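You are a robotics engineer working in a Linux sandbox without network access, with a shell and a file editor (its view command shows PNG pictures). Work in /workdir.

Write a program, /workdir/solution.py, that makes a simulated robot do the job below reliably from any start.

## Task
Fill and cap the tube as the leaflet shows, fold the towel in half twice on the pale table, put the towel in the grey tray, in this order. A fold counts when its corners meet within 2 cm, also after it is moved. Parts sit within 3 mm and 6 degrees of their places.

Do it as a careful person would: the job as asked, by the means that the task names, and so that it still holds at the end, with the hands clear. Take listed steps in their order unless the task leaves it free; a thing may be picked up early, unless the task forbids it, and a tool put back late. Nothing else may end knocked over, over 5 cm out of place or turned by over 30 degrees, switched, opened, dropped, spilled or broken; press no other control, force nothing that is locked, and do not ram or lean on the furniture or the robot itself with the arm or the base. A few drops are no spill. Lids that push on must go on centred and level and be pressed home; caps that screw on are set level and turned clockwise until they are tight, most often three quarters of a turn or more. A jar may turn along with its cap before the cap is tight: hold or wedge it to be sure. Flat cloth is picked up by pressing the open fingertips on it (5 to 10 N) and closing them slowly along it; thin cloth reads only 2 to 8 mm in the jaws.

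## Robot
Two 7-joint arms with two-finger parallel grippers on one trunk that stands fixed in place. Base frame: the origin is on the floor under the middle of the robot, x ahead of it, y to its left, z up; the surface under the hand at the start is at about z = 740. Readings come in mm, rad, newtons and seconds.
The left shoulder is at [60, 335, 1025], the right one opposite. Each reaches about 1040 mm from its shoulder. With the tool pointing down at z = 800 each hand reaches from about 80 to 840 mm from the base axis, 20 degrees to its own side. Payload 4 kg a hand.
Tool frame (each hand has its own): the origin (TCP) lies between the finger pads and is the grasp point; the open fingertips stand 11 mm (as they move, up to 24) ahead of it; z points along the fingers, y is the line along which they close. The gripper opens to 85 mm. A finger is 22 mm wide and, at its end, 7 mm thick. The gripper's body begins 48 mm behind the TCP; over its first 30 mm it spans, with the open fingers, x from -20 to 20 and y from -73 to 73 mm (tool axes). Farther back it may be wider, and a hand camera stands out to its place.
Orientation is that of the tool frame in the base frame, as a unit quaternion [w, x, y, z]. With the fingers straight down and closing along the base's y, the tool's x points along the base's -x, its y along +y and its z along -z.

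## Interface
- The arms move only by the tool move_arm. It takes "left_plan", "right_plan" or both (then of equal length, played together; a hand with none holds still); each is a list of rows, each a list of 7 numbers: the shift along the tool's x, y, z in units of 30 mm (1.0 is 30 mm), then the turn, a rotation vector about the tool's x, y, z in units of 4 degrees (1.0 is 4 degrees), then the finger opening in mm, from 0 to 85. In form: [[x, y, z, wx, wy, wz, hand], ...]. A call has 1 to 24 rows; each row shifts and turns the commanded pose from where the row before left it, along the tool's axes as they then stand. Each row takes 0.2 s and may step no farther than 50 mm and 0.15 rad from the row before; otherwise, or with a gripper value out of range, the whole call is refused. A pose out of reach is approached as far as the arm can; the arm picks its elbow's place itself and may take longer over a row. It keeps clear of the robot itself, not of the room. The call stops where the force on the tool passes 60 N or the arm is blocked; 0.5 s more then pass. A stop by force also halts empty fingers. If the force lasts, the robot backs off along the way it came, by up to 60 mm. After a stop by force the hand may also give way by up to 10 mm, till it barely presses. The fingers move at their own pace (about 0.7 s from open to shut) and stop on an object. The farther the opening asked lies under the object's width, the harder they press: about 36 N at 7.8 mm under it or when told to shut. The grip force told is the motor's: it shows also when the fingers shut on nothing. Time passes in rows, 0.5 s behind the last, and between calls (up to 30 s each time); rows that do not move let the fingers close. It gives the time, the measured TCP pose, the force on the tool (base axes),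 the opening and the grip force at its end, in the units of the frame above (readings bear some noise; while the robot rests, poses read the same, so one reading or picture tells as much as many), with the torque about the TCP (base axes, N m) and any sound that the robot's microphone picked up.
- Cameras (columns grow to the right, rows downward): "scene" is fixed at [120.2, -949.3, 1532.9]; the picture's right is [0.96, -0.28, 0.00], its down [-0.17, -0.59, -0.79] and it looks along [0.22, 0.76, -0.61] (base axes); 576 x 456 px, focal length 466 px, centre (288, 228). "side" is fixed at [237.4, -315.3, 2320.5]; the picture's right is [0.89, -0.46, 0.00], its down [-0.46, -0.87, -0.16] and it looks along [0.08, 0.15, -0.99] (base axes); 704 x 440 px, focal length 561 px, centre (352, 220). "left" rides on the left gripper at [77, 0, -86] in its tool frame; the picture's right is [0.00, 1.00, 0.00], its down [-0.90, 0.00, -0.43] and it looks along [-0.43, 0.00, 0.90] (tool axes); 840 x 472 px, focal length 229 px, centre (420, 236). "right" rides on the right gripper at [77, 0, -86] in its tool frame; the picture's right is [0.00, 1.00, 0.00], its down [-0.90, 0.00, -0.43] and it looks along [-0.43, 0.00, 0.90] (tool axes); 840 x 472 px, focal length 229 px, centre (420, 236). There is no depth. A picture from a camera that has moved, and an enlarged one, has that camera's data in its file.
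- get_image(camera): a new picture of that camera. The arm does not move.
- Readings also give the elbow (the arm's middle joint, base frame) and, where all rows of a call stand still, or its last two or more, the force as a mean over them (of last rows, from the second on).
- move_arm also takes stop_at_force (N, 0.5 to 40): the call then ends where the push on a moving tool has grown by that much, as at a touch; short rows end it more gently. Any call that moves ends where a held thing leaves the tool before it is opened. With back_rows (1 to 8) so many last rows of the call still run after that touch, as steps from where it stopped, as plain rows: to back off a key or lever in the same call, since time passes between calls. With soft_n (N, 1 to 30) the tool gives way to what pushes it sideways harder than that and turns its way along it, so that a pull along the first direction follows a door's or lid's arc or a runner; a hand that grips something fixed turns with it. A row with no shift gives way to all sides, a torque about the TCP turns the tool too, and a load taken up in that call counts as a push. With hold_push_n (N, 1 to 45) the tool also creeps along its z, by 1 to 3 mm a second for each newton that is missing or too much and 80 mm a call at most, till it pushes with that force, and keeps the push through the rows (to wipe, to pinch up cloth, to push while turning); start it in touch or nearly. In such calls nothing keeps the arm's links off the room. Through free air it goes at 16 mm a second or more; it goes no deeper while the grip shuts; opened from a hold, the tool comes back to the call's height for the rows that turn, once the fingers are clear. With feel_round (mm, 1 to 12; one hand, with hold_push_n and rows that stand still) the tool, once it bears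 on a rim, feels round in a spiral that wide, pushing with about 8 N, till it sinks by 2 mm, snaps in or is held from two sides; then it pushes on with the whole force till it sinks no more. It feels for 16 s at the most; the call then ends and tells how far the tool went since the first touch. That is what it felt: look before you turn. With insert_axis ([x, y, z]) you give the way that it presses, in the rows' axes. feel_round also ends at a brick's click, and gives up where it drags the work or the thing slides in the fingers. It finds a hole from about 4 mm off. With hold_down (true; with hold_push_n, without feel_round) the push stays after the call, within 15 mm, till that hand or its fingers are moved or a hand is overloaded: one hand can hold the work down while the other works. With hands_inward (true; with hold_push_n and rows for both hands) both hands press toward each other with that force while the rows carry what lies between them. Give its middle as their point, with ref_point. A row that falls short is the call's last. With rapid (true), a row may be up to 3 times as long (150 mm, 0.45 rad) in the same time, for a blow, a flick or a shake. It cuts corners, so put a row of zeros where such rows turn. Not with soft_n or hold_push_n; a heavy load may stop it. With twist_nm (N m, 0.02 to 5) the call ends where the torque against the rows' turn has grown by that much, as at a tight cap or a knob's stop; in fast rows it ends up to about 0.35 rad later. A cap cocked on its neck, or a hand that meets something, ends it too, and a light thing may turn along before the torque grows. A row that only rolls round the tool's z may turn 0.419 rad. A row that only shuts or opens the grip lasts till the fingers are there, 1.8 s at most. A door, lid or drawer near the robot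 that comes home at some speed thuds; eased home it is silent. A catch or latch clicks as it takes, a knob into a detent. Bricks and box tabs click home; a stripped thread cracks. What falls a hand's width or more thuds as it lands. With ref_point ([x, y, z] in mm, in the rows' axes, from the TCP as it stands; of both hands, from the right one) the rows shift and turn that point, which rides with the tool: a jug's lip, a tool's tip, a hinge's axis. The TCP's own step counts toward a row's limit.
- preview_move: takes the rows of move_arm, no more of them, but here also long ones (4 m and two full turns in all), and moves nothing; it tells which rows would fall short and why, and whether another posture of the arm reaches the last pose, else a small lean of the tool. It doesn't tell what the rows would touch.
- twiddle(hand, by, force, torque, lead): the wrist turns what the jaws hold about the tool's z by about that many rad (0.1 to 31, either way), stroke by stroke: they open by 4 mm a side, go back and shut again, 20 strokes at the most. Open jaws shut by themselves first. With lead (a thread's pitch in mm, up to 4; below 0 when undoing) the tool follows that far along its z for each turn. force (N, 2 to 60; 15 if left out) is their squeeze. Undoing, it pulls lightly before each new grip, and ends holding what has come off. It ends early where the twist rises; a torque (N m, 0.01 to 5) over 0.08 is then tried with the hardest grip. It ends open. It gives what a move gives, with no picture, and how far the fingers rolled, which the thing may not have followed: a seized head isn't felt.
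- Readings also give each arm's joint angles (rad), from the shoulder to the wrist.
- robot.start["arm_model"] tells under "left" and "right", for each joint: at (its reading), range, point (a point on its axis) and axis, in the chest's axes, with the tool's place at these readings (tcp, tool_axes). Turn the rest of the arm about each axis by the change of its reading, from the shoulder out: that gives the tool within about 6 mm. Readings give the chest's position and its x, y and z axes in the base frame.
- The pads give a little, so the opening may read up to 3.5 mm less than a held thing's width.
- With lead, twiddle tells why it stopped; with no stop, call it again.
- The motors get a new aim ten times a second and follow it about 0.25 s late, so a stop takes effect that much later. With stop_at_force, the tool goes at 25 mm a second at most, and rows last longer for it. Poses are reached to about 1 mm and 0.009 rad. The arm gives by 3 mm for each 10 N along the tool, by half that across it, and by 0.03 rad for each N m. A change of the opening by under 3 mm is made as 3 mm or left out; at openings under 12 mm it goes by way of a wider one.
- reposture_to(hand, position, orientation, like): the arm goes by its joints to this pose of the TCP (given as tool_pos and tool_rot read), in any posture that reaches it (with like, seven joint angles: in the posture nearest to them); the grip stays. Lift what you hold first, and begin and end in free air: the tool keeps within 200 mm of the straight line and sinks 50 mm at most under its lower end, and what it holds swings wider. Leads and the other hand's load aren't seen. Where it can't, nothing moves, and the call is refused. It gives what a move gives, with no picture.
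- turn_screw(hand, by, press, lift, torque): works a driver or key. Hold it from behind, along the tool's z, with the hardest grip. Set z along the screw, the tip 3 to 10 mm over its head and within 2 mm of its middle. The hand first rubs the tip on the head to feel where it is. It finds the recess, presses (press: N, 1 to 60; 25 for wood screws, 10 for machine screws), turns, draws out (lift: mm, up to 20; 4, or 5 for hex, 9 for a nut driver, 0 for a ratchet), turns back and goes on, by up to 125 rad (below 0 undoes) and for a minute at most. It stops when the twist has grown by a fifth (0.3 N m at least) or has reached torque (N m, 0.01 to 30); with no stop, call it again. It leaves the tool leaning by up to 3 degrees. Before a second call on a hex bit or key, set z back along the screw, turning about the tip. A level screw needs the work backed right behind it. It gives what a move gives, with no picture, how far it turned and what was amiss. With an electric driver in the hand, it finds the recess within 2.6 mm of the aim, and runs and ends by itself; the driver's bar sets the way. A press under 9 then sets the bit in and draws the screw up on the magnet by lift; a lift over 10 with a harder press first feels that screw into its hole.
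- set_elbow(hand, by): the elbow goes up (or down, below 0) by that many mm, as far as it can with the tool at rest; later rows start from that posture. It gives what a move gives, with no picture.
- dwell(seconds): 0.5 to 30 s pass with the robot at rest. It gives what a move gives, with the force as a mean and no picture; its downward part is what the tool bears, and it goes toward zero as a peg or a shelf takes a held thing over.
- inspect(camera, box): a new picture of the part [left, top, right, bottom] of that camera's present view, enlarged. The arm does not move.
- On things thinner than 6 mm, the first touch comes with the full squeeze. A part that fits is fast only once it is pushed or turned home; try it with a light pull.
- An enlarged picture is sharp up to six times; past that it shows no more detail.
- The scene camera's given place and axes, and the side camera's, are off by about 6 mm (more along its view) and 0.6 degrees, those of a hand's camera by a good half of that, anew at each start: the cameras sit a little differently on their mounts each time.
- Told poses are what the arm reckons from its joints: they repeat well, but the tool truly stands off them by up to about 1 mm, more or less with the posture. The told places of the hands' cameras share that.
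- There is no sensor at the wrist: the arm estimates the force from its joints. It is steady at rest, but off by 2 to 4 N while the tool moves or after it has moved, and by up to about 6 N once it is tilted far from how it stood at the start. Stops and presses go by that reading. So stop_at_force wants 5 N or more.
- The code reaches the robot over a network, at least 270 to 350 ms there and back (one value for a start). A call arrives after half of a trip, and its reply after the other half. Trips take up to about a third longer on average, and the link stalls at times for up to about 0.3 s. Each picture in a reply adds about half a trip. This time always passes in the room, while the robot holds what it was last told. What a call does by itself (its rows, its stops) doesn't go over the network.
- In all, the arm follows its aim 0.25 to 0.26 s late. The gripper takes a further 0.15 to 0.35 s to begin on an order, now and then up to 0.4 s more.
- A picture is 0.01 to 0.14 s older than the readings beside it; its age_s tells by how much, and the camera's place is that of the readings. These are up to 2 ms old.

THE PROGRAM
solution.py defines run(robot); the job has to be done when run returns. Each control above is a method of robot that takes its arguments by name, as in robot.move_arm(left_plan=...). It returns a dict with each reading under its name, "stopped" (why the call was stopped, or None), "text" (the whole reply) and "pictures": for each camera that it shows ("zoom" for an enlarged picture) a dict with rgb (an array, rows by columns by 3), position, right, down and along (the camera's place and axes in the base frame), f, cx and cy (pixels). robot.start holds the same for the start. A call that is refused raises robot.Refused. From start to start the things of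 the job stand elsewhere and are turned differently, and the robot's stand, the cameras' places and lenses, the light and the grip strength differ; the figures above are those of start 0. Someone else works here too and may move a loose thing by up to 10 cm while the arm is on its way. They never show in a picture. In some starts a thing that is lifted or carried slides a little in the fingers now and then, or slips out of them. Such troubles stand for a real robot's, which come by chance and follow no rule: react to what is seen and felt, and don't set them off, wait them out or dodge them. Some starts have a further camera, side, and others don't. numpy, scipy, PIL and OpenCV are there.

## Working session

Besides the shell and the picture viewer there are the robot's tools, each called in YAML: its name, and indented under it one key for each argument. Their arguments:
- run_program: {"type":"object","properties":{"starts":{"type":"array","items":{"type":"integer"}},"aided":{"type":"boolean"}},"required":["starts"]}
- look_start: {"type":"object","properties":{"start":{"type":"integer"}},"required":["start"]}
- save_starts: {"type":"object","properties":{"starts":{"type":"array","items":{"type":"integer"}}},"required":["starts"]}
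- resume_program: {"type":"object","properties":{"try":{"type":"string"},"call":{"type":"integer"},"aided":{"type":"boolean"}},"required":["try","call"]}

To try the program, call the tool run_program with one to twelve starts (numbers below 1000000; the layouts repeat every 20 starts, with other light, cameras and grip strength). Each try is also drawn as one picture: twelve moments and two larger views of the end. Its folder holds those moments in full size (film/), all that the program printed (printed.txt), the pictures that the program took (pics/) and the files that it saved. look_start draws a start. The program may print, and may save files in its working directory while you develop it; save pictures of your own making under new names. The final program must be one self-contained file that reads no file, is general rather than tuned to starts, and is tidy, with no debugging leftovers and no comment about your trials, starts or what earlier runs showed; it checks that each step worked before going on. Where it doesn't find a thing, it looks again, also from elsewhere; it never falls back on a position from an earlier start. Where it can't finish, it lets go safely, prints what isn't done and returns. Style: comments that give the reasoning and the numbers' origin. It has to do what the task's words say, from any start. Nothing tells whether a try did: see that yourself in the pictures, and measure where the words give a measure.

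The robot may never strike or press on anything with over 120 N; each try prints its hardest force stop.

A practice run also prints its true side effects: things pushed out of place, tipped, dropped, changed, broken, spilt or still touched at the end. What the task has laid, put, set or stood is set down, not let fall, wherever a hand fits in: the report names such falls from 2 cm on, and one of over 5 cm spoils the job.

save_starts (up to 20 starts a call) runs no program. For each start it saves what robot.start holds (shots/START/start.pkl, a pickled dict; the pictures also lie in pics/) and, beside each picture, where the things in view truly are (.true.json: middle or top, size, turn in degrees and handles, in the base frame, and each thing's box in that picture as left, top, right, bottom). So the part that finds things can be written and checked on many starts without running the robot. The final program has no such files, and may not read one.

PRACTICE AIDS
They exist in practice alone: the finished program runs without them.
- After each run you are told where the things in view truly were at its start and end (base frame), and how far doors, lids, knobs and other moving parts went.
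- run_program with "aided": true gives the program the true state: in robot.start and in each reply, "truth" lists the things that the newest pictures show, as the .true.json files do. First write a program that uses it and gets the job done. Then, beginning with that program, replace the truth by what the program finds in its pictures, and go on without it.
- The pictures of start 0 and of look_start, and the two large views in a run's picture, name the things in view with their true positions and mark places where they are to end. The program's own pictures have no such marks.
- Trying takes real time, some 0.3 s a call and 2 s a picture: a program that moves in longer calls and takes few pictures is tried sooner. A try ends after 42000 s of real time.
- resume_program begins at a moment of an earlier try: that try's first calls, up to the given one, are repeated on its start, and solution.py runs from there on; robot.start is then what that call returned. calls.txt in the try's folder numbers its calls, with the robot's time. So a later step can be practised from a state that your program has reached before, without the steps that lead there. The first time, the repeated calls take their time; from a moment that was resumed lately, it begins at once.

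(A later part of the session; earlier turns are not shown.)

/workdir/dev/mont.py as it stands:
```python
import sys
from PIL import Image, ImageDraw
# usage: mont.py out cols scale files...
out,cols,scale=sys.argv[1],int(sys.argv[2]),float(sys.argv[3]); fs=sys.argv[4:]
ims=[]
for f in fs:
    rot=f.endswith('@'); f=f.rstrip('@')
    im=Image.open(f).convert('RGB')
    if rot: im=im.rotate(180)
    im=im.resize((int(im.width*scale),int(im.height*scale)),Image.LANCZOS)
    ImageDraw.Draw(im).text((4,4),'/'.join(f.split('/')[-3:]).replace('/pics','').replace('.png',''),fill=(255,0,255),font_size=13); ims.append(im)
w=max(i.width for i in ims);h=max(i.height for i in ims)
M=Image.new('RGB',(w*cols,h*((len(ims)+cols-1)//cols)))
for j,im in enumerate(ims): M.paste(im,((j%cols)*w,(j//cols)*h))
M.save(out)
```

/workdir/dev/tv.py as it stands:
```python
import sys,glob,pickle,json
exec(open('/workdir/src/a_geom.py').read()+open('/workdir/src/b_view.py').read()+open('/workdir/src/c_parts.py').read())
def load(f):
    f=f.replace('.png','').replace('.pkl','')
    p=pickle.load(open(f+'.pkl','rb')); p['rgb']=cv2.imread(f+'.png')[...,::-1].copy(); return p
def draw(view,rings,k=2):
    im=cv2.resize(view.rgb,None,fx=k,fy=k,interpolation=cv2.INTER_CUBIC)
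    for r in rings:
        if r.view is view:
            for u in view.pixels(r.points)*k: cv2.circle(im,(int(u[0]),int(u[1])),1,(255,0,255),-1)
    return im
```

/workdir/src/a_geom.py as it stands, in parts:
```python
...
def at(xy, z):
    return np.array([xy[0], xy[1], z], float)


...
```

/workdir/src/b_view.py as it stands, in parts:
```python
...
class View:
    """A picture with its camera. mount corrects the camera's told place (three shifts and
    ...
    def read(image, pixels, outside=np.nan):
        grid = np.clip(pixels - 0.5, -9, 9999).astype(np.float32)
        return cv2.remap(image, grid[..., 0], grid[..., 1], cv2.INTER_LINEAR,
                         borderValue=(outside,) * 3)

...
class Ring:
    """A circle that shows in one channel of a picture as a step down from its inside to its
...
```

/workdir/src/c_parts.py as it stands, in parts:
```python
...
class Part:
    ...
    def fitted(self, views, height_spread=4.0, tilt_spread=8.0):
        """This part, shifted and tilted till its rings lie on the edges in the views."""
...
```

```bash
cd /workdir; for s in 1 16 8; do echo == $s; grep -v '^  File\|^    ' runs/012_start$s/log.txt | tail -9 | cut -c1-260; done; python3 dev/mont.py view/a.png 2 0.9 $(ls runs/012_start16/0*_left.png | tail -3) $(ls runs/012_start16/0*_scene.png) $(ls runs/012_start8/0*_leftz.png | tail -1) $(ls runs/012_start1/0*_left.png | tail -1)
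```

```text
== 1
#34 t58 inhand [ 564.2  214.7 1005.2] t1.3 seen[1. 1.] ERR [ 1.2 -0.3  0.2] t1
#38 t64 inhand [478.8 165.6 994.3] t0.4 seen[1. 1.] ERR [ 1.8 -0.4 -0.7] t2
#42 t70 release [474.5 165.1 919.5] [474.8 165.5 919.6]
#44 t73 inserted 1 tcp[473.4, 164.7, 979.3] F[-1.3, 0.8, -0.8] w32.8 tube[479 168 837] t0 pr[ -2   0 794] t0
#47 t79 shuttle [399.3 280.6 791.3] t0.5 seen[1. 1.] ERR [-1.7 -0.4  1.3] t0
#47 t79 grasp [399.  280.9 830.6] 165.0 [ 0.3 -0.4] 31.9 0.0
#49 t84 LOST None tcp[399.9, 280.8, 830.4] F[0.1, 0.2, 0.6] w18.8 tube[479 168 837] t0 pr[-192  159  790] t0 pr[-99  34 790] t0 pr[ 18 163 787] t12 pr[ -2   0 794] t0 pu[-194   24  761] t0
Traceback (most recent call last):
<run_path>.Failed: lost
== 16
#28 t41 release [508.  124.5 919.3] [507.8 124.5 919.6]
   #29 heard: thud
#30 t44 inserted 1 tcp[507.7, 124.3, 979.7] F[-0.7, -2.2, 0.4] w33.5 tube[504 127 837] t0 pr[  0   1 794] t0
#33 t46 shuttle [523.1 268.8 789.5] t0.8 seen[1. 1.] ERR [ 1.1  0.8 -0.5] t0
#33 t46 grasp [522.6 268.9 828.8] 150.0 [ 0.8 -0.2] 31.6 0.0
   #36 stopped in row 6 (left hand): the held thing left the tool; the commanded pose is now the measured one
#36 t54 LOST stopped in row 6 (left hand): the held thing left the tool; the commanded pose is now the measured one tcp[523.0, 268.9, 978.2] F[-1.0, -2.0, 0.4] w18.9 tube[504 127 837] t0 pr[-198  148  790] t0 pr[-119  190  782] t0 pr[-54 222 760] t104 pr[  0  
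Traceback (most recent call last):
<run_path>.Failed: lost
== 8
#66 t88 tube [560.2 221.2 837.4] t0.0 seen[0.2 0.5] ERR [-2.8 -1.8  0.4] t0
#68 t91 search [311.3 224.5 836.2] t9.9 ERR [-251.7    1.5   -0.8] t0 0.679621
#72 t97 search [562.  221.  837.5] t0.0 ERR [-1.  -2.   0.5] t0 0.670472
#75 t100 tube [560.1 221.3 837.4] t0.0 seen[0.2 0.5] ERR [-2.9 -1.7  0.4] t0
#77 t104 search [558.5 227.  837.2] t4.3 ERR [-4.5  4.   0.2] t0 1.0829301
#80 t106 tube [560.5 221.1 837.3] t0.0 seen[0.2 0.5] ERR [-2.5 -1.9  0.3] t0
#82 t109 search [458.9 215.7 834.8] t14.0 ERR [-104.1   -7.3   -2.2] t0 0.7360426
Traceback (most recent call last):
<run_path>.Failed: the tube was not found
```

View /workdir/view/a.png

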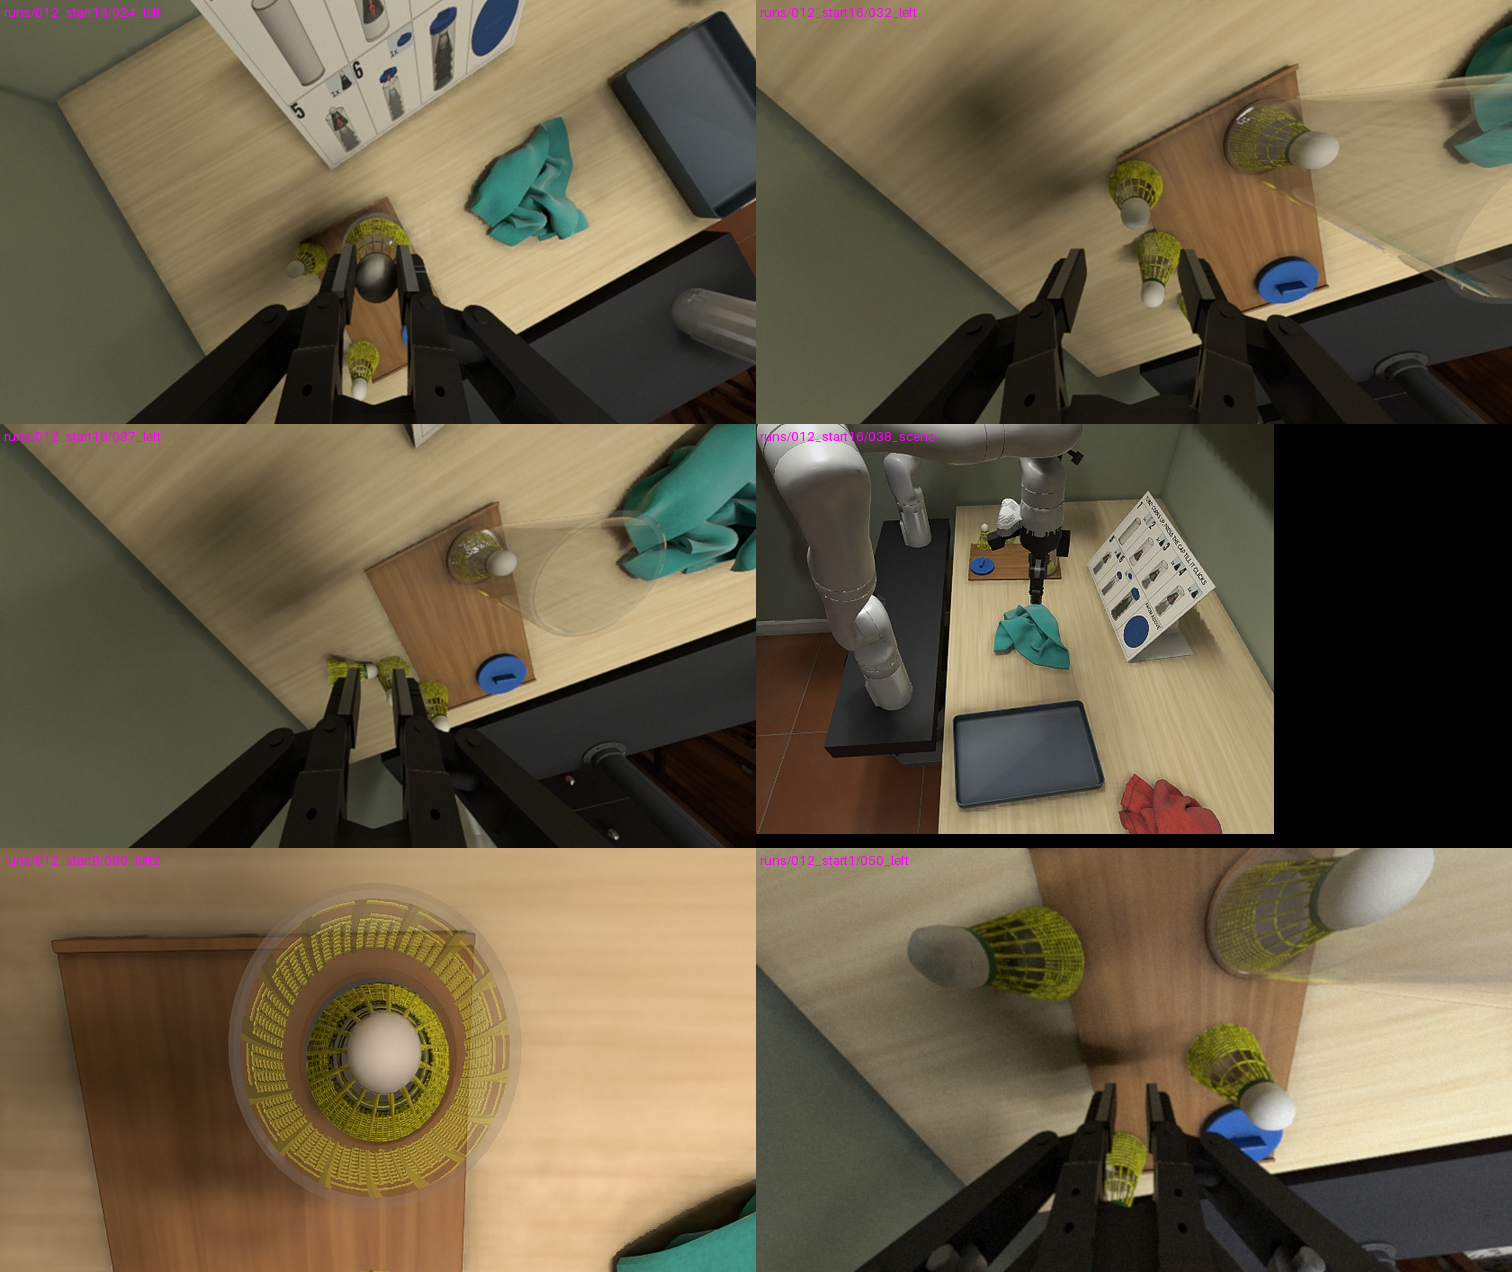

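```bash
cd /workdir
cat > dev/jr.py <<'EOF'
import pickle,sys,glob,numpy as np
for d in sorted(glob.glob('/workdir/runs/%s_start*'%sys.argv[1])):
    L=pickle.load(open(d+'/log.pkl','rb'))
    for h in sys.argv[2:]:
        J=np.array([r[h+'_joint angles'] for n,k,r in L if h+'_joint angles' in r]); E=np.array([r[h+'_elbow'] for n,k,r in L if h+'_elbow' in r])
        print(d[-9:],h,J.min(0).round(1),J.max(0).round(1),'elbow y',E[:,1].min().round(),E[:,1].max().round())
EOF
python3 dev/jr.py 012 left; python3 - <<'EOF'
import pickle,numpy as np
st=pickle.load(open('/workdir/shots/0/start.pkl','rb')); m=st['arm_model']['left']; print({k:(v if k!='joints' else [j['range'] for j in v]) for k,v in m.items()} if isinstance(m,dict) else m)
EOF
cat dev/kin.py
cat > dev/q9.py <<'EOF'
exec(open('/workdir/dev/tv.py').read())
import re
def clear(s):
    y=cv2.dilate((s.yellow>np.median(s.yellow)+0.15).astype(np.uint8),np.ones((5,5),np.uint8))>0
    return np.where(y,np.nan,s.blue).astype(np.float32)
View.clear=cached_property(clear); View.clear.__set_name__(View,'clear')
class T2(Tube):
    def rings(self, view, arc):
        return [Ring(view, "clear", self.top, self.axis, self.RADIUS)]
for d in sorted(glob.glob('/workdir/runs/012_start*/')):
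    log=open(d+'log.txt').read(); m=np.array(re.search(r'mount \[(.*)\]',log).group(1).split(),float); o=[]
    for n,old in re.findall(r'#(\d+) t\d+ tube \[.*seen\[([\d.]+)',log):
        v=View(load(d+'%03d_leftz'%int(n)),m); t=[t for t in v.picture['truth'] if 'clear' in t['name']]
        if not t or t[0]['tilt']>3: continue
        t=t[0]
        p=T2(at(t['centre'],748)+[*np.random.randn(2)*1.5,0]).fitted([v],1,0.01)
        o.append('%s>%.1f%s'%(old,p.shares[0],(p.foot-t['centre'])[:2].round(1)))
    print(d[-9:],' '.join(o))
EOF
python3 dev/q9.py
```

```text
12_start1 left [ 0.2  0.1 -0.2  1.3 -0.3  0.5 -0.7] [0.9 0.6 0.4 2.2 0.5 1.7 2.7] elbow y 160.0 323.0
2_start12 left [-0.4 -0.  -0.6  1.2 -0.6  0.1 -0.7] [0.5 0.6 0.  2.4 0.2 1.5 2.6] elbow y 267.0 409.0
2_start16 left [ 0.2 -0.  -0.2  1.3 -0.4 -0.1 -0.6] [0.8 0.6 0.5 2.4 0.  1.6 2.6] elbow y 229.0 339.0
2_start18 left [-0.2 -0.  -0.7  1.3 -0.1 -0.1 -0.6] [ 0.5  0.6 -0.   2.4  0.2  1.6  2.6] elbow y 241.0 361.0
2_start19 left [-0.5  0.  -0.7  1.3 -0.1  0.5 -0.7] [ 0.5  0.7 -0.2  2.4  0.7  1.6  2.7] elbow y 238.0 439.0
12_start2 left [-0.3  0.  -0.8  1.3 -0.   0.4 -1.5] [ 0.5  0.6 -0.   2.4  0.4  1.5  2.5] elbow y 233.0 376.0
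12_start7 left [-0.9  0.1 -1.7  1.1  0.1  0.5 -1.8] [ 0.3  0.9 -0.4  2.3  0.8  1.7  2.2] elbow y 273.0 545.0
12_start8 left [-0.8  0.  -1.3  1.2  0.   0.4 -0.6] [ 0.1  0.7 -0.4  2.1  0.6  1.5  2.6] elbow y 316.0 475.0
{'at': [0.01222, 0.21852, -0.4845, 1.42768, 0.10629, 1.52088, 2.65081], 'range': [[-3.05433, 3.05433], [-2.19911, 2.19911], [-3.05433, 3.05433], [0.03491, 2.53073], [-3.05433, 3.05433], [-2.04204, 2.04204], [-3.05433, 3.05433]], 'point': [[60.0, 330.0, -128.4], [60.1, 335.4, 0.0], [105.7, 341.2, 205.4], [148.3, 335.0, 411.4], [328.8, 231.1, 401.5], [422.0, 180.9, 396.1], [422.2, 181.6, 228.7]], 'axis': [[0.0, 0.0, -1.0], [0.0122, 0.9999, 0.0], [0.2167, -0.0027, 0.9762], [0.4656, 0.8792, -0.101], [0.8802, -0.4719, -0.0506], [0.4727, 0.8812, 0.005], [0.0018, 0.0048, -1.0]], 'slides': [False, False, False, False, False, False, False], 'tcp': [422.5, 182.2, 86.6], 'tool_axes': [[-1.0, 0.0016, -0.0018], [0.0016, 1.0, 0.0048], [0.0018, 0.0048, -1.0]]}
import numpy as np,pickle
from scipy.spatial.transform import Rotation as Rot
AM=pickle.load(open('/workdir/shots/0/start.pkl','rb'))['arm_model']
def fk(h,q):
    m=AM[h]; R=np.eye(3); t=np.zeros(3); pts=[]
    for i in range(7):
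        p=np.array(m['point'][i]); a=np.array(m['axis'][i]); a=a/np.linalg.norm(a)
        pts.append(R@p+t)
        Q=Rot.from_rotvec(a*(q[i]-m['at'][i])).as_matrix()
        t=R@(p-Q@p)+t; R=R@Q
    pts.append(R@np.array(m['tcp'])+t)
    return np.array(pts)+[0,0,1025],R@np.array(m['tool_axes']).T
def swivel(h,q):
    P,_=fk(h,q); s,e,w=P[1],P[3],P[5]; a=(w-s)/np.linalg.norm(w-s)
    up=np.array([0,0,1.])-a[2]*a; up/=np.linalg.norm(up); side=np.cross(up,a)
    return np.degrees(np.arctan2((e-s)@side,(e-s)@up))
if __name__=='__main__':
    import sys
    L=pickle.load(open(sys.argv[1]+'/log.pkl','rb'))
    for i,(n,kw,r) in enumerate(L,1):
        if n=='move_arm':
            print(i,*[(h[0],np.round(r[h+'_tool_pos']).astype(int).tolist(),np.round(r[h+'_joint angles'],1).tolist(),round(swivel(h,r[h+'_joint angles']))) for h in('left','right') if h+'_plan' in kw])
2_start1/ 0.9>0.9[-0.6 -0.1] 0.7>0.7[-1.6 -0.9]
_start12/ 0.8>0.5[-0.5  0.8] 0.7>0.6[ 1.8 -0.4] 0.8>0.9[0.9 1.2] 0.9>0.8[0.7 1.3] 0.6>0.7[0.4 1.7] 0.6>0.8[0.2 1.7] 0.6>0.9[0.7 1.5] 0.5>0.7[0.6 2.2] 0.6>0.5[1.  2.5] 0.7>0.5[0.7 2.4]
_start16/ 1.>0.9[2.3 0.2] 0.8>0.9[ 3.2 -0.3]
_start18/ 0.9>0.9[1.  0.2] 0.7>0.7[-0.2 -0.5] 0.9>1.0[ 1.  -0.9] 1.>1.0[ 0.9 -0.6] 0.7>1.0[ 0.8 -0.5] 1.>1.0[ 0.1 -1.6]
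_start19/ 1.>0.9[-0.3 -0.3] 1.>1.0[-0.9 -0.9] 1.>1.0[-0.5 -0.9] 1.>1.0[-1.  -0.9] 0.5>0.8[-0.7 -0.8] 0.7>0.9[-0.7 -1. ] 0.6>0.6[-1.8 -0.5] 0.6>0.7[-1.9 -0.3]
2_start2/ 0.8>0.8[1.9 1.5] 0.8>0.9[1.7 0.3] 1.>1.0[1.2 1.5] 1.>1.0[2.  0.7] 0.9>0.9[2.1 0.7] 0.9>0.9[ 1.3 -0.3]
2_start7/ 1.>0.9[ 1.  -0.7] 0.9>0.9[1.5 0. ] 0.7>0.8[ 0.7 -0.2] 0.7>0.7[ 0.1 -0.2] 0.9>0.9[ 0.5 -0.5] 1.>0.9[ 1.2 -0.7]
2_start8/ 0.9>0.9[-0.9 -0.7] 0.9>0.9[-0.7 -0.5] 0.9>0.9[-0.9 -0.9] 0.2>0.9[-0.8 -0.8] 0.2>0.8[-0.9 -0.7] 0.2>0.9[-0.8 -0.6] 0.2>0.9[-0.6 -0.7]
```

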